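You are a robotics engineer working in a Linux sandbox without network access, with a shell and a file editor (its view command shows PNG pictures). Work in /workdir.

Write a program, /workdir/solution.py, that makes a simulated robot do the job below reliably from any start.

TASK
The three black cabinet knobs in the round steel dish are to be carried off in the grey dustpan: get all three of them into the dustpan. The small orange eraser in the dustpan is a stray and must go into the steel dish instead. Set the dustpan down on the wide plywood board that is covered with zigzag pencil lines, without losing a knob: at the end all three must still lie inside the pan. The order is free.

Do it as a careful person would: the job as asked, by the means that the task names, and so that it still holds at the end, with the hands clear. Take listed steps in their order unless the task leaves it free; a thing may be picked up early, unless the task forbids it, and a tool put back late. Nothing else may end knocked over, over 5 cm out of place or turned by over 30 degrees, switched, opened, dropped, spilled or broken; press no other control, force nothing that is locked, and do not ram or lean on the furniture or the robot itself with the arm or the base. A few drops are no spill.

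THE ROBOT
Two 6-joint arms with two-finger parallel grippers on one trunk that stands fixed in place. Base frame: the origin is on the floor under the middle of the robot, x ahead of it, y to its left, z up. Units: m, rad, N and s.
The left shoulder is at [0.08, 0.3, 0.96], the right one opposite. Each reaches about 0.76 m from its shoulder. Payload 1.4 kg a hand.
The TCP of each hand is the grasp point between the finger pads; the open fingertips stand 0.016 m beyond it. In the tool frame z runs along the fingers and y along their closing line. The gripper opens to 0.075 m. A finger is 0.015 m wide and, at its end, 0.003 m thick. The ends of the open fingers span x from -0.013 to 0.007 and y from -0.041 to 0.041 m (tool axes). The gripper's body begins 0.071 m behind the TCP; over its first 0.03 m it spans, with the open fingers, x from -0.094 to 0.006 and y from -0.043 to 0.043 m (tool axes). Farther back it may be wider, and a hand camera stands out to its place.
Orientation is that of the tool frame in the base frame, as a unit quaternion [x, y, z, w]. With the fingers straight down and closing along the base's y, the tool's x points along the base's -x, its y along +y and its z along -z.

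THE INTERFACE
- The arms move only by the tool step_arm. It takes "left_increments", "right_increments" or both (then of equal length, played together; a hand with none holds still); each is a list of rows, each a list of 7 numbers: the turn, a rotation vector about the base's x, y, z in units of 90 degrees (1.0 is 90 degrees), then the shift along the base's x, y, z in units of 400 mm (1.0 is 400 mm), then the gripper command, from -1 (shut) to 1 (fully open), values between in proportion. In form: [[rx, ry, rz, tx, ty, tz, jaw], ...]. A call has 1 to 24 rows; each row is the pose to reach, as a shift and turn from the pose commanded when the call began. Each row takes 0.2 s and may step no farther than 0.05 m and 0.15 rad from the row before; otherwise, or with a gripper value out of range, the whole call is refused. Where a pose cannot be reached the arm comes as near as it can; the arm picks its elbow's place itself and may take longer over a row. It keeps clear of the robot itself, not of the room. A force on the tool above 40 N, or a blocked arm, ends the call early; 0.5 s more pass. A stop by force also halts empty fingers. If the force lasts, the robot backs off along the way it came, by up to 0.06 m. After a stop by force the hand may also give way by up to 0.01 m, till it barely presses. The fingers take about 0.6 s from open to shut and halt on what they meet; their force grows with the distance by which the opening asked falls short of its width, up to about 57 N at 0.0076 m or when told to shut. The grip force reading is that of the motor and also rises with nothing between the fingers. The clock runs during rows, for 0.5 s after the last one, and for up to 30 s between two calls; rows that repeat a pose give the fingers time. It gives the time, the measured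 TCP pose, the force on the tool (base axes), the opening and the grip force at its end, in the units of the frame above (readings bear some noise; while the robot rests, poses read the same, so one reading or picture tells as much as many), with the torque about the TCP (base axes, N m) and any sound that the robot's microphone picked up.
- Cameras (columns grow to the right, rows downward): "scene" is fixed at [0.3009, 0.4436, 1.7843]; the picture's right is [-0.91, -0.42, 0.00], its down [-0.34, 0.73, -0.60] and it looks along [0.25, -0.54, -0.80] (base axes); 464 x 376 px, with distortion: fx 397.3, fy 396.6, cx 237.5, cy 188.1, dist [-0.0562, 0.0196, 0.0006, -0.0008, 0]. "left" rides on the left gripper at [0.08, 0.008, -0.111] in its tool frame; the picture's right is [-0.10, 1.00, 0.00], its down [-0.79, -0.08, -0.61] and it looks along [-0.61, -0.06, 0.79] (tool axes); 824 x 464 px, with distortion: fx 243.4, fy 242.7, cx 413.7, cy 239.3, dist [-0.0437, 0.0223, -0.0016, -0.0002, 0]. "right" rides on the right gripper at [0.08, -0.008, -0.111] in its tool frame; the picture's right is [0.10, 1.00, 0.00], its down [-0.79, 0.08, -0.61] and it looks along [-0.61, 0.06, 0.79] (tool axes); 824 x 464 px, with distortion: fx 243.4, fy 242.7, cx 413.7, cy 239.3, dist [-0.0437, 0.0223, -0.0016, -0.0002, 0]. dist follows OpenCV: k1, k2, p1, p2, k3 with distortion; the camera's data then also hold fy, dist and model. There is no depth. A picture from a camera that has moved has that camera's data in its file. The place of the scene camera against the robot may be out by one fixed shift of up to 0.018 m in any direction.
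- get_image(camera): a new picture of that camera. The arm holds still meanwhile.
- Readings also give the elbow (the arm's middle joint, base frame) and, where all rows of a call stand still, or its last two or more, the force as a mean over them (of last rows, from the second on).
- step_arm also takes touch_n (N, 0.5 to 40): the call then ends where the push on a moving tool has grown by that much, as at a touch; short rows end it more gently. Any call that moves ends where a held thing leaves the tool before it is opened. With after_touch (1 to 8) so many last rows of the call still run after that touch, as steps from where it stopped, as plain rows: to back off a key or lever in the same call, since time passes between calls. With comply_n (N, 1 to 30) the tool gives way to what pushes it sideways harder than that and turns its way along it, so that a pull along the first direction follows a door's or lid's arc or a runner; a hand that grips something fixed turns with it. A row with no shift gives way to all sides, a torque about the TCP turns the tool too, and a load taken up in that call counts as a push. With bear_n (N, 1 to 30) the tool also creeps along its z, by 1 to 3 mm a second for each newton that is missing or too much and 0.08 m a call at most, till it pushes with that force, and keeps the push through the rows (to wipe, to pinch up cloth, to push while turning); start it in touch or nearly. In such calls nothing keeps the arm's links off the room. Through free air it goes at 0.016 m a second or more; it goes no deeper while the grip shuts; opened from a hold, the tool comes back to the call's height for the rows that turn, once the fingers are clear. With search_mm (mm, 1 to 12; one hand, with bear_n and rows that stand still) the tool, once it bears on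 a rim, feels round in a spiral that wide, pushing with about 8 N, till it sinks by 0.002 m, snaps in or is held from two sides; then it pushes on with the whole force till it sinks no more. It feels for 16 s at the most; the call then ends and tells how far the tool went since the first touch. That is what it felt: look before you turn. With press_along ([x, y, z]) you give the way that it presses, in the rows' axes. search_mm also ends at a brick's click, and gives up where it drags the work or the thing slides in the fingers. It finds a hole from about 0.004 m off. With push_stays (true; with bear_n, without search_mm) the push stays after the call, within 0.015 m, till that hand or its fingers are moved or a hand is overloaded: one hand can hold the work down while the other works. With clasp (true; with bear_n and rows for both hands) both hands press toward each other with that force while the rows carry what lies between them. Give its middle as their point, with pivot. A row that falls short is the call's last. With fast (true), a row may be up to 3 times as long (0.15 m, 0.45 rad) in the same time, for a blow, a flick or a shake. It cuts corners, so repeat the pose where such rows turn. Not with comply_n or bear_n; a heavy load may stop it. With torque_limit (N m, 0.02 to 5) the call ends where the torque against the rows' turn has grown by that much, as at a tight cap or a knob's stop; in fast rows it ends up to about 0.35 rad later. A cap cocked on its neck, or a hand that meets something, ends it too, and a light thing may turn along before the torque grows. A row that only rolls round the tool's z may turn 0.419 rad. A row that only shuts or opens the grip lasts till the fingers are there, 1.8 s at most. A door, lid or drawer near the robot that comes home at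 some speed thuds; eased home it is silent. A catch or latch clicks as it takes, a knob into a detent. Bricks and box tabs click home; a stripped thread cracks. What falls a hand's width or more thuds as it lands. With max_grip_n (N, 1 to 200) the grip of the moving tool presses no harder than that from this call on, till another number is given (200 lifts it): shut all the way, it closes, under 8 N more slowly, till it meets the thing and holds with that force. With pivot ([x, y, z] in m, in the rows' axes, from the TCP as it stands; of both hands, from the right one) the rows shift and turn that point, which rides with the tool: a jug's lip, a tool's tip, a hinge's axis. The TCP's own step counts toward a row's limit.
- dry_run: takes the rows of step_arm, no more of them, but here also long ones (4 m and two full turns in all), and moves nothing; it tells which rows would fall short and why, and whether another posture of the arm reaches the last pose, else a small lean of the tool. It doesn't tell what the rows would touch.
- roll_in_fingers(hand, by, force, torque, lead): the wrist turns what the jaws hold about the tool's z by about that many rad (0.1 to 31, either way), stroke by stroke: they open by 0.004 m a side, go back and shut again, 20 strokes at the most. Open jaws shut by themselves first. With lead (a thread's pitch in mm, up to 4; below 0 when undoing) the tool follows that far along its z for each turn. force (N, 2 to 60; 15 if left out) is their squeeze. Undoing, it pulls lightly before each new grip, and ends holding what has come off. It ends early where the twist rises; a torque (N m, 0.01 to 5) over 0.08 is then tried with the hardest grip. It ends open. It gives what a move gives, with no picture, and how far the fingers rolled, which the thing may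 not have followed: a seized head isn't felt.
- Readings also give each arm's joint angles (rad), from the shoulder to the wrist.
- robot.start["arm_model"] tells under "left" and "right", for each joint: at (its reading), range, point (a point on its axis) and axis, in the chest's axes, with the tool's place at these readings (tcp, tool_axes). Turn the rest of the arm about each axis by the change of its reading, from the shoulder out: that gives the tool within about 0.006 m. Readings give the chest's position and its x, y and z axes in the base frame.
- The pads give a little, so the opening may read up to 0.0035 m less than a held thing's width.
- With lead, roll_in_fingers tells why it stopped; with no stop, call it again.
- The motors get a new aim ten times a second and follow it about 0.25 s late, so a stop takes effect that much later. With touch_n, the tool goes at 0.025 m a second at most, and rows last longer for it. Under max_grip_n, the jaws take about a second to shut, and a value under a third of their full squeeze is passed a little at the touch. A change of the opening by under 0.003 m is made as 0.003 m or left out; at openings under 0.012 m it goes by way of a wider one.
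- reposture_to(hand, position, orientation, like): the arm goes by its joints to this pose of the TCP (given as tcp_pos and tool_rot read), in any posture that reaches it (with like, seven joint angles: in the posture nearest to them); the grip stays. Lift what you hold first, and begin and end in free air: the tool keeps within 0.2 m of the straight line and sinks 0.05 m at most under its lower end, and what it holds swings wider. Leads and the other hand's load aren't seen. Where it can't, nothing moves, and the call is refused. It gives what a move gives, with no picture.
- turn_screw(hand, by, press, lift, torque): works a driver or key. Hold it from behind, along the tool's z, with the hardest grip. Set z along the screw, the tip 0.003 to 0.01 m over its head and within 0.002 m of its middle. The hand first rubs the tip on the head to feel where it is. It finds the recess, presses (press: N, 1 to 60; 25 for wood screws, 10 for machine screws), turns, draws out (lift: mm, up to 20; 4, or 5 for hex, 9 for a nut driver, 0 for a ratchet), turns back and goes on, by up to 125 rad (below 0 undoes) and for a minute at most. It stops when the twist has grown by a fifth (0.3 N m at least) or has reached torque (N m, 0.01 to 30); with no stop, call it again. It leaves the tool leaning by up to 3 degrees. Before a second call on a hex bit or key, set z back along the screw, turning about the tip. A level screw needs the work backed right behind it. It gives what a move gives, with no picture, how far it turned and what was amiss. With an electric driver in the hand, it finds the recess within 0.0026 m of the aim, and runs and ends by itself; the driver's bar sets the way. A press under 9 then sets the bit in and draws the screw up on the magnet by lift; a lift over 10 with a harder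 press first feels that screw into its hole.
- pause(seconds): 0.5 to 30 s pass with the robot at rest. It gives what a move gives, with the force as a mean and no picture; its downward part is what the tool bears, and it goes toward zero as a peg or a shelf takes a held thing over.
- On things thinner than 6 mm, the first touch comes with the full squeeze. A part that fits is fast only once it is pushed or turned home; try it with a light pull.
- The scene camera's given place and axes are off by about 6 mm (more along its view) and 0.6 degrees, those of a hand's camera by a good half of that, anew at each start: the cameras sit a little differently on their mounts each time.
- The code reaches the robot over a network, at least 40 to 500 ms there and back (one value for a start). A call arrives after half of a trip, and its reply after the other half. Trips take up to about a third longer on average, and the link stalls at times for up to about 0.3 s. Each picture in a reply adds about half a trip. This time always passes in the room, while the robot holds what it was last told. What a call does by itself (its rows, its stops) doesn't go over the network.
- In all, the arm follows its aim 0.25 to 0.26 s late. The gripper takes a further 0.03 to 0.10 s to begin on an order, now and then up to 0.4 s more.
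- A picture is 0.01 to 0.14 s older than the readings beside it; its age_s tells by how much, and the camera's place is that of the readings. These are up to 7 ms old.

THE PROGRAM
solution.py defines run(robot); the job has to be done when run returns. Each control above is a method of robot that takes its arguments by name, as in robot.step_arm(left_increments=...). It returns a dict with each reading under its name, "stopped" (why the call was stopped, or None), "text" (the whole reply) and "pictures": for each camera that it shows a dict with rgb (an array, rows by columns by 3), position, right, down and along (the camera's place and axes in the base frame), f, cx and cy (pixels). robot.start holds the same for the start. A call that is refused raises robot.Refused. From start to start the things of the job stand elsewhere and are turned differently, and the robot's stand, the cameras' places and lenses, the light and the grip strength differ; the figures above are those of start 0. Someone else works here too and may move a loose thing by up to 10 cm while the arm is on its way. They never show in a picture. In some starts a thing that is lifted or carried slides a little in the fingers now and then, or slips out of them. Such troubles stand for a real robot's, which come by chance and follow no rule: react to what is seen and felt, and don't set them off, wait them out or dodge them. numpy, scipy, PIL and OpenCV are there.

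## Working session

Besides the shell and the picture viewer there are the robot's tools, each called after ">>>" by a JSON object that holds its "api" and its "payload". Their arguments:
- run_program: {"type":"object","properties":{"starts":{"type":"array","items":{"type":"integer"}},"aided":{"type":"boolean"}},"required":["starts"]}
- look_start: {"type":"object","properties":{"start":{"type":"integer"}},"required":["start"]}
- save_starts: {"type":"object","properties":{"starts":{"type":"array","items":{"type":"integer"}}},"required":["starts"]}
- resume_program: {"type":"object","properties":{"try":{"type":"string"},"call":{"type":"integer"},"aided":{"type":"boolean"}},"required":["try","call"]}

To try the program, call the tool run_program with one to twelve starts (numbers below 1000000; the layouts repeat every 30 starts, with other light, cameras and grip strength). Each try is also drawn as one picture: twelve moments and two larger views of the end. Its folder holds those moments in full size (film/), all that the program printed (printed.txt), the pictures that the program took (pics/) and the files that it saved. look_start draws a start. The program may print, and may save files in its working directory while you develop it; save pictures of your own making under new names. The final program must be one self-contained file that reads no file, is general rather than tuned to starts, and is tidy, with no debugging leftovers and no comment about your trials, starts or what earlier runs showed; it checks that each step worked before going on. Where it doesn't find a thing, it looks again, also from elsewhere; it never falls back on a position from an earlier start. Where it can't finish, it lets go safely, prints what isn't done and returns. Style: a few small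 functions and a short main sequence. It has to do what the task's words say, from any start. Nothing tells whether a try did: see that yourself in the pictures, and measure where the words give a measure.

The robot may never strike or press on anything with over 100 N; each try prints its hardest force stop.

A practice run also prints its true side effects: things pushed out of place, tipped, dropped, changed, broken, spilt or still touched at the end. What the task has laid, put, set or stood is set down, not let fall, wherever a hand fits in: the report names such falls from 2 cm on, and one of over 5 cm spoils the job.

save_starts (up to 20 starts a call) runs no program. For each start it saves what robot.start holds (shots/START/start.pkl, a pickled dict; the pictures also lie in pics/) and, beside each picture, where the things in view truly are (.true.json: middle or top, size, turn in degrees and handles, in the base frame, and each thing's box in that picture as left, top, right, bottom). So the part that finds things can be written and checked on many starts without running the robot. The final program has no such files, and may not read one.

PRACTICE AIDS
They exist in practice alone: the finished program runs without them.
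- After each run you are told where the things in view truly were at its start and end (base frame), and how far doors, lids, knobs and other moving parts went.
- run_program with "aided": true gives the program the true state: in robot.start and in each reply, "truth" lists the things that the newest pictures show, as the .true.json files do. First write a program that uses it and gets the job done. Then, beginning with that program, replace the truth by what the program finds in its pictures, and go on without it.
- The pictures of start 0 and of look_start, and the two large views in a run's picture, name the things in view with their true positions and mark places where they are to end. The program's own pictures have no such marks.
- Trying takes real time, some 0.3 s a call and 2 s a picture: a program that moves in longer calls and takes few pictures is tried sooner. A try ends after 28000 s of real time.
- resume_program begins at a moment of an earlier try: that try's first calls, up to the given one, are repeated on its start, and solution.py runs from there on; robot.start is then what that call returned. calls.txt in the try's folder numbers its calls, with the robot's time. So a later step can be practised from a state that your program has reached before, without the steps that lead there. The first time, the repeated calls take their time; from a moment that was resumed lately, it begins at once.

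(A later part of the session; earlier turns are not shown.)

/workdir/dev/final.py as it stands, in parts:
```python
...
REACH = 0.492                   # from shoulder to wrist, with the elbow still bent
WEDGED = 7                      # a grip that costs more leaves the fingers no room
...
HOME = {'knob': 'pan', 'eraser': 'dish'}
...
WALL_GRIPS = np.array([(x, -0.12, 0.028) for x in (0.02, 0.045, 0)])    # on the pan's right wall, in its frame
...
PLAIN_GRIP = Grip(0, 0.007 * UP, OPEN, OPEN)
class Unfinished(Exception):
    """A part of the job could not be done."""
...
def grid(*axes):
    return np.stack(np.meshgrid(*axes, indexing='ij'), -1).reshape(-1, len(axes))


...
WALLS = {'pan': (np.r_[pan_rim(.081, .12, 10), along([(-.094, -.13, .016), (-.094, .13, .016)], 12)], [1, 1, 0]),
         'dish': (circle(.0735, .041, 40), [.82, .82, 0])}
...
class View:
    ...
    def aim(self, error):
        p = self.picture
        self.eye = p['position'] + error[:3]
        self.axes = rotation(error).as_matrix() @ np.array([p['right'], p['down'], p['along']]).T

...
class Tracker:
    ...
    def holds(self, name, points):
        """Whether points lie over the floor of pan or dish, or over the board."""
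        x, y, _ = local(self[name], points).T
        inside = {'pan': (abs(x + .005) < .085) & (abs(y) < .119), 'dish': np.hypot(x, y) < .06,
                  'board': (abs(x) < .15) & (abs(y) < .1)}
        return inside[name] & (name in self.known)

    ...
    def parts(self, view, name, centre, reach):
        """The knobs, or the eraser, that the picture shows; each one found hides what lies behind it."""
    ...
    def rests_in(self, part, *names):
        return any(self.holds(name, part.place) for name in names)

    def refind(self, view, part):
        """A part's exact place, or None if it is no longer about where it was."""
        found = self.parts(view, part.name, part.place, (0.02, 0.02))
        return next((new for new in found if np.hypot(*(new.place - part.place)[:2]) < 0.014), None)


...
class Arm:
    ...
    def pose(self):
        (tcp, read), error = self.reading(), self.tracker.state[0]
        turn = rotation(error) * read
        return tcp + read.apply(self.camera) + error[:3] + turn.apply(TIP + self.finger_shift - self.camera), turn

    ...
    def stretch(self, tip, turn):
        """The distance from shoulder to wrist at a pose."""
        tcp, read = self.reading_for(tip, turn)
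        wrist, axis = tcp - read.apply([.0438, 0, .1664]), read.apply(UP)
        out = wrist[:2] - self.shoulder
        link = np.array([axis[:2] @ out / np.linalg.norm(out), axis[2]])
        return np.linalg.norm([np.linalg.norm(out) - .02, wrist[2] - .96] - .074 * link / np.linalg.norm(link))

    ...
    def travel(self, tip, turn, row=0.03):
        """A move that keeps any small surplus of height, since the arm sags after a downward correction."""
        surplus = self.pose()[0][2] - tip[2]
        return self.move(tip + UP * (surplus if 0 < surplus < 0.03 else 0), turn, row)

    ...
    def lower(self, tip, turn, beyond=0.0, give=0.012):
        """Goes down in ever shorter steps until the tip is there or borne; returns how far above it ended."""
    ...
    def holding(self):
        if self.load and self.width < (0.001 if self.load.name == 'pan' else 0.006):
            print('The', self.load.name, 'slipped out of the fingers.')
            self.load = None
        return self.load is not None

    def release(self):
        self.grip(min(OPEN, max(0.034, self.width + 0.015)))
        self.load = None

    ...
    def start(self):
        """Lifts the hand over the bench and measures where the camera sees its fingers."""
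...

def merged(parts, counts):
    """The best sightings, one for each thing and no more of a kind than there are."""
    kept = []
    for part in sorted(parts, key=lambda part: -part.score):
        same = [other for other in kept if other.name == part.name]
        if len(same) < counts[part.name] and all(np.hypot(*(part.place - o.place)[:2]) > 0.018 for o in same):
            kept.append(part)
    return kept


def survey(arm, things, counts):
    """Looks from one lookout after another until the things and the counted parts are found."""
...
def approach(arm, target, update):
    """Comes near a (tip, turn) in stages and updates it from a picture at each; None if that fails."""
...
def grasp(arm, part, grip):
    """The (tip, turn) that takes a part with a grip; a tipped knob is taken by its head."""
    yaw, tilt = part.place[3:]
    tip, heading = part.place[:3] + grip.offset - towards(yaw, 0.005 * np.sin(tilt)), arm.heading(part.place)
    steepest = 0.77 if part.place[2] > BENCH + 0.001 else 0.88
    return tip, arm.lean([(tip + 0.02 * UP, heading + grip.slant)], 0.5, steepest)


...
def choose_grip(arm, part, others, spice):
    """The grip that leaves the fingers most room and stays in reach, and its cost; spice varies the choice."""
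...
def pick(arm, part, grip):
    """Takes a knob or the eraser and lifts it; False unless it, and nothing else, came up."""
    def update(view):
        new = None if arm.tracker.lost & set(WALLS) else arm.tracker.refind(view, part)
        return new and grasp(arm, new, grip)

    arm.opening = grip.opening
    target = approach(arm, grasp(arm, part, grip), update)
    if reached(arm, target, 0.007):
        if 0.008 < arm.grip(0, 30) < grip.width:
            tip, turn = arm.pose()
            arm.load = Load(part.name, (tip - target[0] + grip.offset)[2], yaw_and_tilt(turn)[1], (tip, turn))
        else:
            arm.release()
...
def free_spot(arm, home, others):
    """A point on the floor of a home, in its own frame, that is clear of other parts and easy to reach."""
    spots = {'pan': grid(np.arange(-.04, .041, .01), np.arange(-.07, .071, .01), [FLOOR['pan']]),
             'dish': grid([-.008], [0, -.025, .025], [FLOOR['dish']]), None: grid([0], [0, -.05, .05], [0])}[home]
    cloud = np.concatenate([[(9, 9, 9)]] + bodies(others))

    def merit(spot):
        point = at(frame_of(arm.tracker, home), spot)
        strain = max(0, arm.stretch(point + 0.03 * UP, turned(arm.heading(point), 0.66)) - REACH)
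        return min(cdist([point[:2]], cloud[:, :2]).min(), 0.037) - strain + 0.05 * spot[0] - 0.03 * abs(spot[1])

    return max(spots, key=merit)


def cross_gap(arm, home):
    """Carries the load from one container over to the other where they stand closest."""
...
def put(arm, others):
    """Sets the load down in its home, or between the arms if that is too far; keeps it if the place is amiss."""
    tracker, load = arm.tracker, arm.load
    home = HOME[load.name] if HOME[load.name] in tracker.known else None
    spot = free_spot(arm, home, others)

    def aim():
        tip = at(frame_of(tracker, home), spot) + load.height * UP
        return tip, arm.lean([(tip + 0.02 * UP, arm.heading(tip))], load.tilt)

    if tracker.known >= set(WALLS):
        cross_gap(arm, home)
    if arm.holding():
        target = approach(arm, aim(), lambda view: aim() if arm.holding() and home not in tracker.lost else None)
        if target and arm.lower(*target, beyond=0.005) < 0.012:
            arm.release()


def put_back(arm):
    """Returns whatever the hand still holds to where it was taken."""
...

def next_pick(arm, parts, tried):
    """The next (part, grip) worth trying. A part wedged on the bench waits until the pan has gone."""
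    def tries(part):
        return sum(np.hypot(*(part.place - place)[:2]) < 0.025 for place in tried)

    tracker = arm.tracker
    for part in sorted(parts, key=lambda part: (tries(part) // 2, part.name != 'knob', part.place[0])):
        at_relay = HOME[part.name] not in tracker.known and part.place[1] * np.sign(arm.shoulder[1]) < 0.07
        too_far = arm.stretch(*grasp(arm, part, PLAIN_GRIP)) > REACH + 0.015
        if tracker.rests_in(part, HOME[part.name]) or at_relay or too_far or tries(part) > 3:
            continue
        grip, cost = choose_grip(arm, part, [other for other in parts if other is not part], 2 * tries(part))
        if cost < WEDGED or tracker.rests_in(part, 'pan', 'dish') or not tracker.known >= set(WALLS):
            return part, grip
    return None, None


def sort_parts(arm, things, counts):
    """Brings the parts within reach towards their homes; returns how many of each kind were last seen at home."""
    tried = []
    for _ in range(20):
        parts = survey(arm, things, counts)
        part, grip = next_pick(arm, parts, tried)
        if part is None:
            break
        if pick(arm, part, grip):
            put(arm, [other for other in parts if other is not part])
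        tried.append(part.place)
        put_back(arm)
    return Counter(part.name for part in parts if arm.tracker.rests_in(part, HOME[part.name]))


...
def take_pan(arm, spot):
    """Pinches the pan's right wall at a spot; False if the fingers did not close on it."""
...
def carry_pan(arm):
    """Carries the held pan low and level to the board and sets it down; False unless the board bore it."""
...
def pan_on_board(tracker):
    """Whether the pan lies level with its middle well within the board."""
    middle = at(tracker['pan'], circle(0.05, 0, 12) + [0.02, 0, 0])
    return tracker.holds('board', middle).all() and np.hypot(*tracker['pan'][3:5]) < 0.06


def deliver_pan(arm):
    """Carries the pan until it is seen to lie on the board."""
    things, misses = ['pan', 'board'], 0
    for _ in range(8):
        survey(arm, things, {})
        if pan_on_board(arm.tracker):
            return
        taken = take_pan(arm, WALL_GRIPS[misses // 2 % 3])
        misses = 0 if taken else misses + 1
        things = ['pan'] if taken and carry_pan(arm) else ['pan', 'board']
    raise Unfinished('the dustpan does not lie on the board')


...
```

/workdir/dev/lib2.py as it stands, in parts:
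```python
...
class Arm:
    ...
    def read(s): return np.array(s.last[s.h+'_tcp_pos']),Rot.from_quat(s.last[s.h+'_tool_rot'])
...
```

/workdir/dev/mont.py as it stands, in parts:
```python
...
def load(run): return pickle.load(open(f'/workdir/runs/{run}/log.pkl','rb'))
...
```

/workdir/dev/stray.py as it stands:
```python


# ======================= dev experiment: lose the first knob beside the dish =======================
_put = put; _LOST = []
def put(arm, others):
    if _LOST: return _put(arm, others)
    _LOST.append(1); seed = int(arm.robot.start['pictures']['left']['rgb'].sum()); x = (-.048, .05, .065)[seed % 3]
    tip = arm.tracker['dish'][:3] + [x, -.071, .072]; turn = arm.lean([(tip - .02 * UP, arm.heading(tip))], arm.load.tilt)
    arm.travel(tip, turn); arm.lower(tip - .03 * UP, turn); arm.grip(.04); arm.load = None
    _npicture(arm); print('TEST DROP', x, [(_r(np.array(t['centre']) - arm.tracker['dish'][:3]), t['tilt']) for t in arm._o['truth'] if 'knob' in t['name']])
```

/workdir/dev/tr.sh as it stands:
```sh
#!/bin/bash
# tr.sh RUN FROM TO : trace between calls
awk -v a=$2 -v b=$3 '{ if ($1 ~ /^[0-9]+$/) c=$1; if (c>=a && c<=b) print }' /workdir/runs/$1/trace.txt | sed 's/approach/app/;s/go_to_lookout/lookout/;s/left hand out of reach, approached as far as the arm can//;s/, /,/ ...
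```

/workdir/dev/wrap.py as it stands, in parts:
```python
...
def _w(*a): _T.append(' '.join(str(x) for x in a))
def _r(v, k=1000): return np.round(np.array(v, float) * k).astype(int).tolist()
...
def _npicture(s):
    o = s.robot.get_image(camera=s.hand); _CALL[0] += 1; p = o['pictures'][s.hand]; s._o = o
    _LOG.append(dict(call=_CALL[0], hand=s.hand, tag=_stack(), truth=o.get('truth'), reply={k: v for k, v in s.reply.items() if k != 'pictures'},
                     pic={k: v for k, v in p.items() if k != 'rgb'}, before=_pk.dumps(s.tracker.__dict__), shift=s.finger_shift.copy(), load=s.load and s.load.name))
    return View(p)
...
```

```bash
cd /workdir; cat dev/drop.py; for f in runs/01[0-3]_start*/printed.txt; do echo $f $(grep -h "TEST\|Not done" $f | cut -c1-200); done | grep "TEST\|Not"
```

```text
# ======================= dev experiment: let a part fall while crossing the gap =======================
_cross = cross_gap; _DROPS = []
class _Spoiler:
    def __init__(s, robot, rng): s.robot, s.n, s.rng = robot, 0, rng
    def __getattr__(s, k): return getattr(s.robot, k)
    def step_arm(s, **kw):
        s.n += 1
        if s.n == 2:
            rows = kw['left_increments']; first = s.rng.uniform(-1, .3)
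            for k, r in enumerate(rows): r[6] = -1 if k == 0 else first if k == 1 else .5
        return s.robot.step_arm(**kw)
def cross_gap(arm, home):
    seed = int(arm.robot.start['pictures']['left']['rgb'].sum()); _DROPS.append(home)
    if len(_DROPS) not in (1 + seed % 2, 3 + seed // 2 % 2): return _cross(arm, home)
    name, robot = arm.load.name, arm.robot; arm.robot = _Spoiler(robot, np.random.default_rng(seed + len(_DROPS)))
    _cross(arm, home); arm.robot = robot; _w('TEST DROP'); arm.grip(0)
    o = _npicture(arm) and arm._o; print('TEST DROP', name, [(_r(np.array(t['centre']) - arm.tracker['dish'][:3]), t['tilt']) for t in o['truth'] if name in t['name']])
runs/010_start15/printed.txt TEST DROP knob [([-24, 28, 26], 0), ([-18, -149, 16], 108), ([26, 3, 26], 0)] TEST DROP eraser [([-7, -109, 15], 90)]
runs/010_start17/printed.txt TEST DROP knob [([17, -258, 16], 108), ([-24, -24, 26], 0), ([26, 1, 26], 0)] TEST DROP eraser [([13, -109, 9], 0)]
runs/010_start18/printed.txt TEST DROP knob [([9, -202, 16], 108), ([38, -213, 16], 0), ([22, -3, 26], 0)] TEST DROP eraser [([-1, -109, 9], 0)] Not done: seen are 2 of 3 knobs in the dustpan and 1 of 1 eraser in the dish
runs/010_start19/printed.txt TEST DROP knob [([-25, -125, 16], 108), ([33, -209, 16], 0), ([20, -3, 26], 0)] TEST DROP eraser [([2, -116, 15], 90)]
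runs/010_start20/printed.txt TEST DROP knob [([-26, 30, 26], 0), ([-5, -41, 26], 0), ([24, 5, 26], 0)] TEST DROP knob [([11, -200, 16], 0), ([15, -108, 16], 108), ([20, -3, 26], 0)]
runs/010_start23/printed.txt TEST DROP knob [([-25, 27, 26], 0), ([-61, -168, 17], 0), ([25, 2, 26], 0)] TEST DROP eraser [([15, -123, 9], 0)]
```

```bash
cd /workdir; cp dev/final.py dev/final_v4.py
python3 - <<'E'
p='dev/final.py'; s=open(p).read()
old='''        found = self.parts(view, part.name, part.place, (0.02, 0.02))
        return next((new for new in found if np.hypot(*(new.place - part.place)[:2]) < 0.014), None)
'''
new='''        slack = 0.014 if self.seen else 0.03
        found = self.parts(view, part.name, part.place, (slack + 0.006, slack + 0.006))
        return next((new for new in found if np.hypot(*(new.place - part.place)[:2]) < slack), None)
'''
assert old in s; s=s.replace(old,new)
old="None: grid([0], [0, -.05, .05], [0])}[home]"
new="None: grid([0, .04], [0], [0])}[home]"
assert old in s; s=s.replace(old,new)
open(p,'w').write(s)
E
cat dev/final.py dev/wrap.py dev/stray.py > solution.py
sed -n '/^def free_spot/,/^def cross_gap/p' dev/final.py
```

```text
def free_spot(arm, home, others):
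    """A point on the floor of a home, in its own frame, that is clear of other parts and easy to reach."""
    spots = {'pan': grid(np.arange(-.04, .041, .01), np.arange(-.07, .071, .01), [FLOOR['pan']]),
             'dish': grid([-.008], [0, -.025, .025], [FLOOR['dish']]), None: grid([0, .04], [0], [0])}[home]
    cloud = np.concatenate([[(9, 9, 9)]] + bodies(others))

    def merit(spot):
        point = at(frame_of(arm.tracker, home), spot)
        strain = max(0, arm.stretch(point + 0.03 * UP, turned(arm.heading(point), 0.66)) - REACH)
        return min(cdist([point[:2]], cloud[:, :2]).min(), 0.037) - strain + 0.05 * spot[0] - 0.03 * abs(spot[1])

    return max(spots, key=merit)


def cross_gap(arm, home):
```

>>> {"api": "run_program", "payload": {"starts": [12,15,21,19], "aided": true}}

```text
start 12: the program ran to its end; ended at 329 s after 284 calls; force stops 0; side effects: none; picture: runs/018_start12/film.png
truly, at the start (base frame, m): cabinet knob middle [0.54, 0.265, 0.926], turned 0.0 degrees; dustpan middle [0.598, 0.03, 0.932], turned -180.0 degrees; cabinet knob middle [0.54, 0.215, 0.926], turned 0.0 degrees; eraser middle [0.6, 0.1, 0.909], turned 0.0 degrees; steel parts dish middle [0.565, 0.24, 0.921], turned 0.0 degrees; cabinet knob middle [0.59, 0.24, 0.926], turned 0.0 degrees; dustpan top [0.56, 0.03, 0.905], turned -180.0 degrees; penciled shelf panel middle [0.58, -0.299, 0.909], turned -86.0 degrees; second nail middle [0.798, -0.134, 0.958], slid to 0.0 (shut 0.0, open 0.026)
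truly, at the end (base frame, m): cabinet knob middle [0.59, -0.304, 0.934], turned 1.0 degrees; dustpan middle [0.603, -0.311, 0.95], turned 162.0 degrees; cabinet knob middle [0.575, -0.358, 0.934], turned -155.0 degrees; eraser middle [0.573, 0.236, 0.92], turned -6.0 degrees; steel parts dish middle [0.565, 0.24, 0.921], turned 0.0 degrees; cabinet knob middle [0.544, -0.293, 0.934], turned -42.0 degrees; dustpan top [0.567, -0.299, 0.923], turned 162.0 degrees; penciled shelf panel middle [0.58, -0.299, 0.909], turned -86.0 degrees; vise jaw middle [0.526, 0.75, 0.961], slid to 0.05 (shut 0.0, open 0.08); first cleat screw middle [0.825, 0.273, 0.945], slid to 0.0 (shut 0.0, open 0.024)
truly, parts that move: second nail slides from 0 (shut) to 26 (open) mm: 0 at the start, 0 to 0 on the way, 0 at the end; second cleat screw slides from 0 (shut) to 24 (open) mm: 0 at the start, 0 to 0 on the way, 0 at the end; first cleat screw slides from 0 (shut) to 24 (open) mm: 0 at the start, 0 to 0 on the way, 0 at the end; first nail slides from 0 (shut) to 26 (open) mm: 0 at the start, 0 to 0 on the way, 0 at the end; cordless drill chuck turns from 0 (shut) to 360 (open) degrees: 0 at the start, 0 to 0 on the way, 0 at the end; vise jaw slides from 0 (shut) to 80 (open) mm: 50 at the start, 50 to 50 on the way, 50 at the end; vise handle turns from 0 (shut) to 360 (open) degrees: -0 at the start, -0 to -0 on the way, -0 at the end
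The knob slipped out of the fingers.
TEST DROP -0.048 [([-28, 29, 26], 0), ([-66, -68, 12], 0), ([22, 4, 26], 0)]
The knob slipped out of the fingers.
calls 284 real 451s lost 0 picks 8 backs 0 searches 4 far 1

start 15: the program ran to its end; ended at 307 s after 229 calls; force stops 0; side effects: knob was dropped, not set down; cabinet knob was let fall 6 cm into its place; picture: runs/018_start15/film.png
truly, at the start (base frame, m): cabinet knob middle [0.54, 0.215, 0.926], turned 0.0 degrees; dustpan middle [0.598, -0.02, 0.932], turned -180.0 degrees; cabinet knob middle [0.54, 0.165, 0.926], turned 0.0 degrees; eraser middle [0.6, 0.05, 0.909], turned 0.0 degrees; steel parts dish middle [0.565, 0.19, 0.921], turned 0.0 degrees; cabinet knob middle [0.59, 0.19, 0.926], turned 0.0 degrees; dustpan top [0.56, -0.02, 0.905], turned -180.0 degrees; penciled shelf panel middle [0.684, -0.413, 0.909], turned 2.0 degrees; vise handle middle [0.417, 0.7, 0.946], turned to -0.0 degrees (shut 0.0, open 360.0); second nail middle [0.798, -0.184, 0.958], slid to 0.0 (shut 0.0, open 0.026); vise jaw middle [0.526, 0.7, 0.961], slid to 0.05 (shut 0.0, open 0.08); first cleat screw middle [0.825, 0.223, 0.945], slid to 0.0 (shut 0.0, open 0.024); trim strip middle [0.795, -0.124, 0.941], turned -87.0 degrees; cleat middle [0.819, 0.153, 0.927], turned -95.0 degrees; pine batten middle [0.807, -0.12, 0.919], turned -94.0 degrees
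truly, at the end (base frame, m): cabinet knob middle [0.686, -0.396, 0.934], turned -34.0 degrees; dustpan middle [0.702, -0.423, 0.95], turned 162.0 degrees; cabinet knob middle [0.621, 0.121, 0.912], turned -27.0 degrees; eraser middle [0.592, 0.183, 0.92], turned -10.0 degrees; steel parts dish middle [0.565, 0.19, 0.921], turned 0.0 degrees; cabinet knob middle [0.656, -0.418, 0.934], turned -42.0 degrees; dustpan top [0.666, -0.411, 0.923], turned 162.0 degrees; penciled shelf panel middle [0.684, -0.413, 0.909], turned 2.0 degrees; vise handle middle [0.417, 0.7, 0.946], turned to -0.0 degrees (shut 0.0, open 360.0); vise jaw middle [0.526, 0.7, 0.961], slid to 0.05 (shut 0.0, open 0.08); cordless drill chuck middle [0.848, 0.46, 1.102], turned to 0.0 degrees (shut 0.0, open 360.0)
truly, parts that move: vise handle turns from 0 (shut) to 360 (open) degrees: -0 at the start, -0 to -0 on the way, -0 at the end; second nail slides from 0 (shut) to 26 (open) mm: 0 at the start, 0 to 0 on the way, 0 at the end; vise jaw slides from 0 (shut) to 80 (open) mm: 50 at the start, 50 to 50 on the way, 50 at the end; first cleat screw slides from 0 (shut) to 24 (open) mm: 0 at the start, 0 to 0 on the way, 0 at the end; second cleat screw slides from 0 (shut) to 24 (open) mm: 0 at the start, 0 to 0 on the way, 0 at the end; first nail slides from 0 (shut) to 26 (open) mm: 0 at the start, 0 to 0 on the way, 0 at the end; cordless drill chuck turns from 0 (shut) to 360 (open) degrees: 0 at the start, 0 to 0 on the way, 0 at the end; cordless drill trigger slides from 0 (shut) to 8 (open) mm: -0 at the start, -0 to -0 on the way, -0 at the end
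TEST DROP 0.05 [([-23, 32, 27], 0), ([59, -65, 12], 0), ([27, 7, 27], 0)]
The knob slipped out of the fingers.
Not done: only 2 of 3 knobs are seen in the dustpan and 1 of 1 eraser in the dish
calls 229 real 417s lost 0 picks 4 backs 0 searches 4 far 10

start 21: the program ran to its end; ended at 284 s after 261 calls; force stops 0; side effects: knob on the floor; knob was dropped, not set down; picture: runs/018_start21/film.png
truly, at the start (base frame, m): cabinet knob middle [0.59, 0.315, 0.926], turned 0.0 degrees; dustpan middle [0.648, 0.08, 0.932], turned -180.0 degrees; cabinet knob middle [0.59, 0.265, 0.926], turned 0.0 degrees; eraser middle [0.65, 0.15, 0.909], turned 0.0 degrees; steel parts dish middle [0.615, 0.29, 0.921], turned 0.0 degrees; cabinet knob middle [0.64, 0.29, 0.926], turned 0.0 degrees; dustpan top [0.61, 0.08, 0.905], turned -180.0 degrees; penciled shelf panel middle [0.669, -0.257, 0.909], turned -94.0 degrees
truly, at the end (base frame, m): cabinet knob middle [0.6, 0.869, 0.012], turned -153.0 degrees; dustpan middle [0.691, -0.271, 0.95], turned 163.0 degrees; cabinet knob middle [0.65, -0.246, 0.934], turned -63.0 degrees; eraser middle [0.616, 0.292, 0.92], turned 0.0 degrees; steel parts dish middle [0.616, 0.292, 0.921], turned -1.0 degrees; cabinet knob middle [0.619, -0.295, 0.934], turned -44.0 degrees; dustpan top [0.655, -0.26, 0.923], turned 163.0 degrees; penciled shelf panel middle [0.669, -0.257, 0.909], turned -94.0 degrees
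truly, parts that move: cordless drill chuck turns from 0 (shut) to 360 (open) degrees: 0 at the start, 0 to 0 on the way, 0 at the end; first cleat screw slides from 0 (shut) to 24 (open) mm: 0 at the start, 0 to 0 on the way, 0 at the end; second cleat screw slides from 0 (shut) to 24 (open) mm: 0 at the start, 0 to 0 on the way, 0 at the end; first nail slides from 0 (shut) to 26 (open) mm: 0 at the start, 0 to 0 on the way, 0 at the end; second nail slides from 0 (shut) to 26 (open) mm: 0 at the start, 0 to 0 on the way, 0 at the end; cordless drill trigger slides from 0 (shut) to 8 (open) mm: -0 at the start, -0 to -0 on the way, -0 at the end
TEST DROP -0.048 [([-152, -50, -467], 117), ([-30, -19, 26], 0), ([20, 6, 26], 0)]
Not done: only 2 of 3 knobs are seen in the dustpan and 1 of 1 eraser in the dish
calls 261 real 415s lost 0 picks 4 backs 0 searches 4 far 15

start 19: the program ran to its end; ended at 255 s after 270 calls; force stops 0; side effects: none; picture: runs/018_start19/film.png
truly, at the start (base frame, m): cabinet knob middle [0.54, 0.315, 0.926], turned 0.0 degrees; dustpan middle [0.598, 0.08, 0.932], turned -180.0 degrees; cabinet knob middle [0.54, 0.265, 0.926], turned 0.0 degrees; eraser middle [0.6, 0.15, 0.909], turned 0.0 degrees; steel parts dish middle [0.565, 0.29, 0.921], turned 0.0 degrees; cabinet knob middle [0.59, 0.29, 0.926], turned 0.0 degrees; dustpan top [0.56, 0.08, 0.905], turned -180.0 degrees; penciled shelf panel middle [0.575, -0.259, 0.909], turned -82.0 degrees; cleat middle [0.819, 0.253, 0.927], turned -95.0 degrees; first cleat screw middle [0.825, 0.323, 0.945], slid to 0.0 (shut 0.0, open 0.024); second cleat screw middle [0.812, 0.184, 0.945], slid to 0.0 (shut 0.0, open 0.024); shelf end middle [0.844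, 0.26, 0.909], turned -84.0 degrees
truly, at the end (base frame, m): cabinet knob middle [0.598, -0.269, 0.934], turned 3.0 degrees; dustpan middle [0.596, -0.268, 0.95], turned 163.0 degrees; cabinet knob middle [0.621, -0.211, 0.934], turned -130.0 degrees; eraser middle [0.564, 0.291, 0.92], turned -3.0 degrees; steel parts dish middle [0.563, 0.291, 0.921], turned 0.0 degrees; cabinet knob middle [0.564, -0.301, 0.934], turned -43.0 degrees; dustpan top [0.56, -0.257, 0.923], turned 163.0 degrees; penciled shelf panel middle [0.575, -0.259, 0.909], turned -82.0 degrees; second nail middle [0.798, -0.084, 0.958], slid to 0.0 (shut 0.0, open 0.026); trim strip middle [0.795, -0.024, 0.941], turned -87.0 degrees; pine batten middle [0.807, -0.02, 0.919], turned -94.0 degrees; first cleat screw middle [0.825, 0.323, 0.945], slid to 0.0 (shut 0.0, open 0.024)
truly, parts that move: first cleat screw slides from 0 (shut) to 24 (open) mm: 0 at the start, 0 to 0 on the way, 0 at the end; second cleat screw slides from 0 (shut) to 24 (open) mm: 0 at the start, 0 to 0 on the way, 0 at the end; first nail slides from 0 (shut) to 26 (open) mm: 0 at the start, 0 to 0 on the way, 0 at the end; second nail slides from 0 (shut) to 26 (open) mm: 0 at the start, 0 to 0 on the way, 0 at the end; cordless drill chuck turns from 0 (shut) to 360 (open) degrees: 0 at the start, 0 to 0 on the way, 0 at the end
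TEST DROP 0.065 [([-31, 22, 26], 0), ([83, -74, 12], 0), ([19, -2, 26], 0)]
calls 270 real 377s lost 0 picks 6 backs 0 searches 4 far 1
```

```bash
cd /workdir; grep -n "held thing left" runs/018_start15/trace.txt | cut -c1-200; n=$(grep "held thing left" runs/018_start15/trace.txt | head -1 | cut -d' ' -f1); dev/tr.sh 018_start15 $((n-18)) $((n+3)) 200
```

```text
71:50 65s l put/put/approach/travel d [-18, -30, 0] at [546, 8, 964] [-31, 36] F [0, 1, 0] Tx 0.0 w 0.0 q4 0.90 stopped in row 2 (left hand): the held thing left the tool; the commanded pose is now th
32 41s l survey/lookout d [30,-117,-27] at [473,105,1066] [-18,26] F [-8,4,-8] Tx -0.09 w 0.0745 q4 0.58  
33    LOOK [{'D': (0.96,48),'P': (0.92,171)}] err [-2,2,-2] [7,35,-1] dish [566,183,900] y7 t0 pan [552,-21,900] y-1 t0 1.8s
      FIND knob  -> [540,210,914] y0 t0 0.82; [589,184,914] y0 t0 0.79;
      FIND eraser  -> [583,47,903] y-2 t0 1.00;
34 45s l survey/lookout d [-11,220,5] at [458,328,1063] [-16,23] F [-4,-2,-5] Tx 0.09 w 0.0745 q4 1.00  
35    LOOK [{'D': (0.89,43),'P': (0.91,174)}] err [0,-2,0] [-12,34,3] dish [565,187,900] y7 t0 pan [553,-18,900] y0 t0 1.6s
      FIND knob  -> [590,190,914] y0 t0 0.83; [541,216,914] y0 t0 0.67;
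      FIND eraser  -> [584,52,903] y-19 t0 0.87;
36 48s l survey/lookout d [-60,-123,64] at [421,224,1122] [-6,26] F [0,0,-2] Tx -0.1 w 0.0745 q4 0.86  ['left hand out of reach,apped as far as the arm can: row 5 (row 5: joint 4 at its end (1 is at t
37    LOOK [{'D': (0.93,48),'P': (0.92,180)}] err [1,0,-1] [-5,35,5] dish [565,186,900] y7 t0 pan [552,-18,900] y0 t0 2.0s
      FIND knob  -> [589,187,914] y0 t0 0.79; [539,213,914] y0 t0 0.78;
      FIND eraser  -> [584,51,903] y-8 t0 1.00;
      GRIP knob [540,210,914] slant -0.45 [0,0,5] open 44 cost 0.6
38 51s l pick/app/travel d [96,0,-142] at [510,225,986] [-34,28] F [2,-1,2] Tx 0.03 w 0.0437 q4 1.31  
39    LOOK [{'D': (0.89,39),'P': (0.89,122)}] err [-1,-3,-4] [-5,38,2] dish [566,189,900] y9 t0 pan [554,-16,900] y0 t0 1.6s
      FIND knob [540,210] -> [539,215,914] y0 t0 0.68;
40 53s l pick/app d [26,-3,-30] at [531,218,948] [-36,28] F [-8,0,-2] Tx 0.05 w 0.0437 q4 1.30  
41    LOOK [{'D': (0.92,36),'P': (0.87,103)}] err [0,-3,-3] [-4,36,1] dish [565,190,900] y7 t0 pan [555,-16,900] y0 t0 1.9s
      FIND knob [540,210] -> [539,216,914] y0 t0 0.64;
42 55s l pick/reached/lower d [7,-2,-19] at [543,216,935] [-35,29] F [0,0,1] Tx 0.02 w 0.0437 q4 1.33  
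43 56s l pick/reached/lower d [-4,0,-10] at [539,216,920] [-37,29] F [4,0,2] Tx 0.03 w 0.0437 q4 1.38  
      LOWERED [0,0,1]
45 58s l pick/grip d [0,0,0] at [539,215,920] [-37,29] F [6,-1,4] Tx 0.06 w 0.0297 q4 1.38  
46 60s l pick/rise d [0,0,52] at [537,216,969] [-37,28] F [-7,0,-3] Tx -0.05 w 0.0294 q4 1.19  
47    LOOK [{'D': (0.9,36),'P': (0.9,126)}] err [0,-2,-4] [-5,34,1] dish [564,190,900] y6 t0 pan [555,-17,900] y0 t0 2.2s
      TRUE knob [538,216,975] y-1 t1
48 62s l put/put/cross_gap/travel d [33,-49,6] at [569,172,974] [-15,28] F [-12,4,-5] Tx -0.03 w 0.0294 q4 0.86  
49 63s l put/put/cross_gap/travel d [-9,-130,-1] at [562,37,974] [-27,36] F [-10,6,-4] Tx -0.08 w 0.0294 q4 0.85  
50 65s l put/put/app/travel d [-18,-30,0] at [546,8,964] [-31,36] F [0,1,0] Tx 0.0 w 0.0 q4 0.90 stopped in row 2 (left hand): the held thing left the tool; the commanded pose is now the measured one 
51 66s l survey/lookout/rise d [0,0,8] at [545,8,973] [-31,36] F [-11,8,-5] Tx -0.08 w 0.0 q4 0.87  
52 69s l survey/lookout d [-100,209,119] at [441,215,1083] [-8,23] F [-1,-1,-4] Tx -0.02 w 0.0749 q4 0.92  
53    LOOK [{'D': (0.92,48),'P': (0.92,173)}] err [0,0,-2] [-2,34,4] dish [566,188,900] y6 t0 pan [554,-16,900] y0 t0 1.8s
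      TRUE knob [582,20,916] y-19 t0
      FIND knob  -> [577,21,903] y0 t0 0.82; [589,189,914] y0 t0 0.79;
      FIND eraser  -> [585,55,903] y-12 t0 0.96;
```

```bash
cd /workdir; grep -n "held thing left" runs/018_start12/trace.txt | cut -c1-200; grep -h "pick/grip" runs/01[1578]_start*/trace.txt | sed 's/.* w //;s/ q4.*//' | sort | uniq -c
```

```text
24:18 24s l pick/rise d [0, 0, 52] at [539, 210, 966] [33, 28] F [-6, 2, -3] Tx -0.05 w 0.0 q4 0.93 stopped in row 3 (left hand): the held thing left the tool; the commanded pose is now the measured o
283:214 247s l gather_strays/pick/rise d [0, 0, 66] at [500, 171, 950] [45, 28] F [0, 0, 0] Tx -0.02 w 0.0007 q4 1.06 stopped in row 4 (left hand): the held thing left the tool; the commanded pose is 
350:263 305s r gather_strays/pick/grip d [0, 0, 0] at [587, 13, 913] [31, 43] F [1, 0, 0] Tx 0.03 w 0.0148 q4 0.96 stopped in row 1 (right hand): the held thing left the tool; the commanded pose is no
      1 0.0148
      1 0.0207
      5 0.0209
      8 0.021
     16 0.0211
      2 0.0212
      2 0.0213
      1 0.0244
      1 0.0276
      1 0.0281
      1 0.0285
      1 0.0286
      1 0.0292
      1 0.0293
      9 0.0294
     14 0.0295
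     35 0.0296
     37 0.0297
     16 0.0298
      1 0.0299
```

```bash
cd /workdir; cp dev/final.py dev/final_v5.py
for f in runs/01[5678]_start*/trace.txt; do awk '/carry_pan\/lower/{c=1} /LOWERED/&&c{printf "%s ", $4; c=0}' $f; done; echo
python3 - <<'E'
p='dev/final.py'; s=open(p).read()
def rep(old,new):
    global s
    assert s.count(old)==1, old
    s=s.replace(old,new)
rep('''    """Sets the load down in its home, or between the arms if that is too far; keeps it if the place is amiss."""
''','''    """Sets the load down in its home, or between the arms if that is too far; False if it was not set down."""
''')
rep('''    if tracker.known >= set(WALLS):
        cross_gap(arm, home)
    if arm.holding():
        target = approach(arm, aim(), lambda view: aim() if arm.holding() and home not in tracker.lost else None)
        if target and arm.lower(*target, beyond=0.005) < 0.012:
            arm.release()
''','''    def update(view):
        return aim() if arm.holding() and home not in tracker.lost else None

    if tracker.known >= set(WALLS) and not tracker.holds(home, load.origin[0]):
        cross_gap(arm, home)
    target = arm.holding() and approach(arm, aim(), update)
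    borne = target and arm.lower(*target, beyond=0.005) < 0.012
    if borne:
        arm.release()
    return borne
''')
rep('''def next_pick(arm, parts, tried):
    """The next (part, grip) worth trying. A part wedged on the bench waits until the pan has gone."""
    def tries(part):
        return sum(np.hypot(*(part.place - place)[:2]) < 0.025 for place in tried)

    tracker = arm.tracker
    for part in sorted(parts, key=lambda part: (tries(part) // 2, part.name != 'knob', part.place[0])):
        at_relay = HOME[part.name] not in tracker.known and part.place[1] * np.sign(arm.shoulder[1]) < 0.07
        too_far = arm.stretch(*grasp(arm, part, PLAIN_GRIP)) > REACH + 0.015
        if tracker.rests_in(part, HOME[part.name]) or at_relay or too_far or tries(part) > 3:
            continue
        grip, cost = choose_grip(arm, part, [other for other in parts if other is not part], 2 * tries(part))
        if cost < WEDGED or tracker.rests_in(part, 'pan', 'dish') or not tracker.known >= set(WALLS):
            return part, grip
    return None, None


def sort_parts(arm, things, counts):
    """Brings the parts within reach towards their homes; returns how many of each kind were last seen at home."""
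    tried = []
    for _ in range(20):
        parts = survey(arm, things, counts)
        part, grip = next_pick(arm, parts, tried)
        if part is None:
            break
        if pick(arm, part, grip):
            put(arm, [other for other in parts if other is not part])
        tried.append(part.place)
        put_back(arm)
    return Counter(part.name for part in parts if arm.tracker.rests_in(part, HOME[part.name]))
''','''def next_pick(arm, parts, settled, tried):
    """The next (part, grip) worth trying. A part wedged on the bench waits until the pan has gone."""
    def order(part):
        return nearby(part, tried) // 2, not tracker.at_home(part), part.name != 'knob', part.place[0]

    tracker = arm.tracker
    for part in sorted(parts, key=order):
        at_relay = HOME[part.name] not in tracker.known and part.place[1] * np.sign(arm.shoulder[1]) < 0.07
        too_far = arm.stretch(*grasp(arm, part, PLAIN_GRIP)) > REACH + 0.015
        if tracker.at_home(part) and nearby(part, settled) or at_relay or too_far or nearby(part, tried) > 3:
            continue
        grip, cost = choose_grip(arm, part, without(parts, part), 2 * nearby(part, tried))
        if cost < WEDGED or tracker.rests_in(part, 'pan', 'dish') or not tracker.known >= set(WALLS):
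            return part, grip
    return None, None


def sort_parts(arm, things, counts):
    """Brings the parts within reach towards their homes; returns how many of each kind were last seen at home.

    A part that slips is taken up and set down again, even if it fell into its home.
    """
    tried, others, set_down = [], [], True
    for _ in range(20):
        parts = survey(arm, things, counts)
        part, grip = next_pick(arm, parts, parts if set_down else others, tried)
        if part is None:
            break
        others = without(parts, part)
        set_down = pick(arm, part, grip) and put(arm, others)
        tried.append(part)
        put_back(arm)
    return Counter(part.name for part in parts if arm.tracker.at_home(part))
''')
rep('''    def refind(self, view, part):
''','''    def at_home(self, part):
        return self.rests_in(part, HOME[part.name])

    def refind(self, view, part):
''')
rep('''def merged(parts, counts):
    """The best sightings, one for each thing and no more of a kind than there are."""
    kept = []
    for part in sorted(parts, key=lambda part: -part.score):
        same = [other for other in kept if other.name == part.name]
        if len(same) < counts[part.name] and all(np.hypot(*(part.place - o.place)[:2]) > 0.018 for o in same):
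            kept.append(part)
    return kept
''','''def nearby(part, others):
    """How many of the other sightings are of the same kind and at about the same place."""
    return sum(other.name == part.name and np.hypot(*(part.place - other.place)[:2]) < 0.02 for other in others)


def without(parts, part):
    return [other for other in parts if other is not part]


def merged(parts, counts):
    """The best sightings, one for each thing and no more of a kind than there are."""
    kept = []
    for part in sorted(parts, key=lambda part: -part.score):
        if sum(other.name == part.name for other in kept) < counts[part.name] and not nearby(part, kept):
            kept.append(part)
    return kept
''')
rep('''    """Carries the pan until it is seen to lie on the board."""
    things, misses = ['pan', 'board'], 0
    for _ in range(8):
        survey(arm, things, {})
        if pan_on_board(arm.tracker):
            return
        taken = take_pan(arm, WALL_GRIPS[misses // 2 % 3])
        misses = 0 if taken else misses + 1
        things = ['pan'] if taken and carry_pan(arm) else ['pan', 'board']
    raise Unfinished('the dustpan does not lie on the board')
''','''    """Carries the pan until it has been set down on the board and is seen to lie there."""
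    set_down, misses = False, 0
    for _ in range(8):
        survey(arm, ['pan'] if set_down else ['pan', 'board'], {})
        if set_down and pan_on_board(arm.tracker):
            return
        taken = take_pan(arm, WALL_GRIPS[misses // 2 % 3])
        misses = 0 if taken else misses + 1
        set_down = taken and carry_pan(arm)
    raise Unfinished('the dustpan is not set down on the board')
''')
open(p,'w').write(s)
E
cat dev/droppan.py; sed -n '/    def lower/,/    def go_to_lookout/p' dev/final.py
```

```text
-1] 1] -1] -2] -3] -4] -1] -1] 1] 0] 1] -1] 0] -2] 25] -2] -1] -2] 2] 0] -2] 1] -3] 2] 1] -4] -3] 2] -4] 2] 


# ======================= dev experiment: let the pan fall during the first carry =======================
_carry = carry_pan; _CARRIES = []
class _Spoiler:
    def __init__(s, robot, when): s.robot, s.n, s.when = robot, 0, when
    def __getattr__(s, k): return getattr(s.robot, k)
    def step_arm(s, **kw):
        rows = kw['right_increments']
        if abs(rows[-1][4]) > .05: s.n += 1
        if s.n == s.when:
            s.n += 1; _w('TEST DROP')
            for k, r in enumerate(rows): r[6] = -.5 if k < len(rows) - 1 else -1
            s.robot.step_arm(**kw); return s.robot.step_arm(right_increments=[[0] * 6 + [-1]])
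        return s.robot.step_arm(**kw)
def carry_pan(arm):
    _CARRIES.append(1)
    if len(_CARRIES) > 1: return _carry(arm)
    robot = arm.robot; when = 1 + int(robot.start['pictures']['left']['rgb'].sum()) % 5; print('TEST DROP at', when)
    arm.robot = _Spoiler(robot, when); ok = _carry(arm); arm.robot = robot
    return ok
    def lower(self, tip, turn, beyond=0.0, give=0.012):
        """Goes down in ever shorter steps until the tip is there or borne; returns how far above it ended."""
        allowed, lost = 0.045, 0
        for _ in range(25):
            gap = self.pose()[0][2] - tip[2]
            down = np.clip(0.65 * gap, 0.004, 0.03)
            if gap < 0.0015 - beyond or lost > allowed or not self.move(tip + UP * (gap - down), turn, 0.012):
                break
            sunk = gap + tip[2] - self.pose()[0][2]
            allowed, lost = (give, 0) if sunk > 0.3 * down else (allowed, lost + down - sunk)
        return self.pose()[0][2] - tip[2]

    def grip(self, opening, force=200):
        self.opening = opening
        self.step(np.zeros(3), np.zeros(3), max_grip_n=force)
        return self.width

    def holding(self):
        if self.load and self.width < (0.001 if self.load.name == 'pan' else 0.006):
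            print('The', self.load.name, 'slipped out of the fingers.')
            self.load = None
        return self.load is not None

    def release(self):
        self.grip(min(OPEN, max(0.034, self.width + 0.015)))
        self.load = None

    def go_to_lookout(self, number=0):
```

```bash
cd /workdir; cat > dev/drophome.py <<'E'


# ======================= dev experiment: let a knob and the eraser fall over their homes =======================
_cross = cross_gap; _DROPS = []
def cross_gap(arm, home):
    seed = int(arm.robot.start['pictures']['left']['rgb'].sum()); _DROPS.append(home)
    _cross(arm, home)
    if not arm.holding() or len(_DROPS) not in (1 + seed % 3, 4): return
    rng = np.random.default_rng(seed + len(_DROPS)); name = arm.load.name; tip, turn = arm.pose()
    arm.travel(tip + ([rng.uniform(-.03, .02), rng.uniform(-.06, 0), 0] if home == 'pan' else [rng.uniform(-.03, .02), rng.uniform(-.015, .04), 0]), turn)
    z = arm.pose()[0][2]; arm.grip(.045); arm.grip(0); _w('TEST DROP')
    o = _npicture(arm) and arm._o; print('TEST DROP', name, 'from', _r(z), [(_r(np.array(t['centre']) - arm.tracker[home][:3]), t['tilt']) for t in o['truth'] if name in t['name']])
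E
cat dev/final.py dev/wrap.py dev/drophome.py > solution.py; python3 -c "import ast;ast.parse(open('solution.py').read())"
```

```text
(no output)
```

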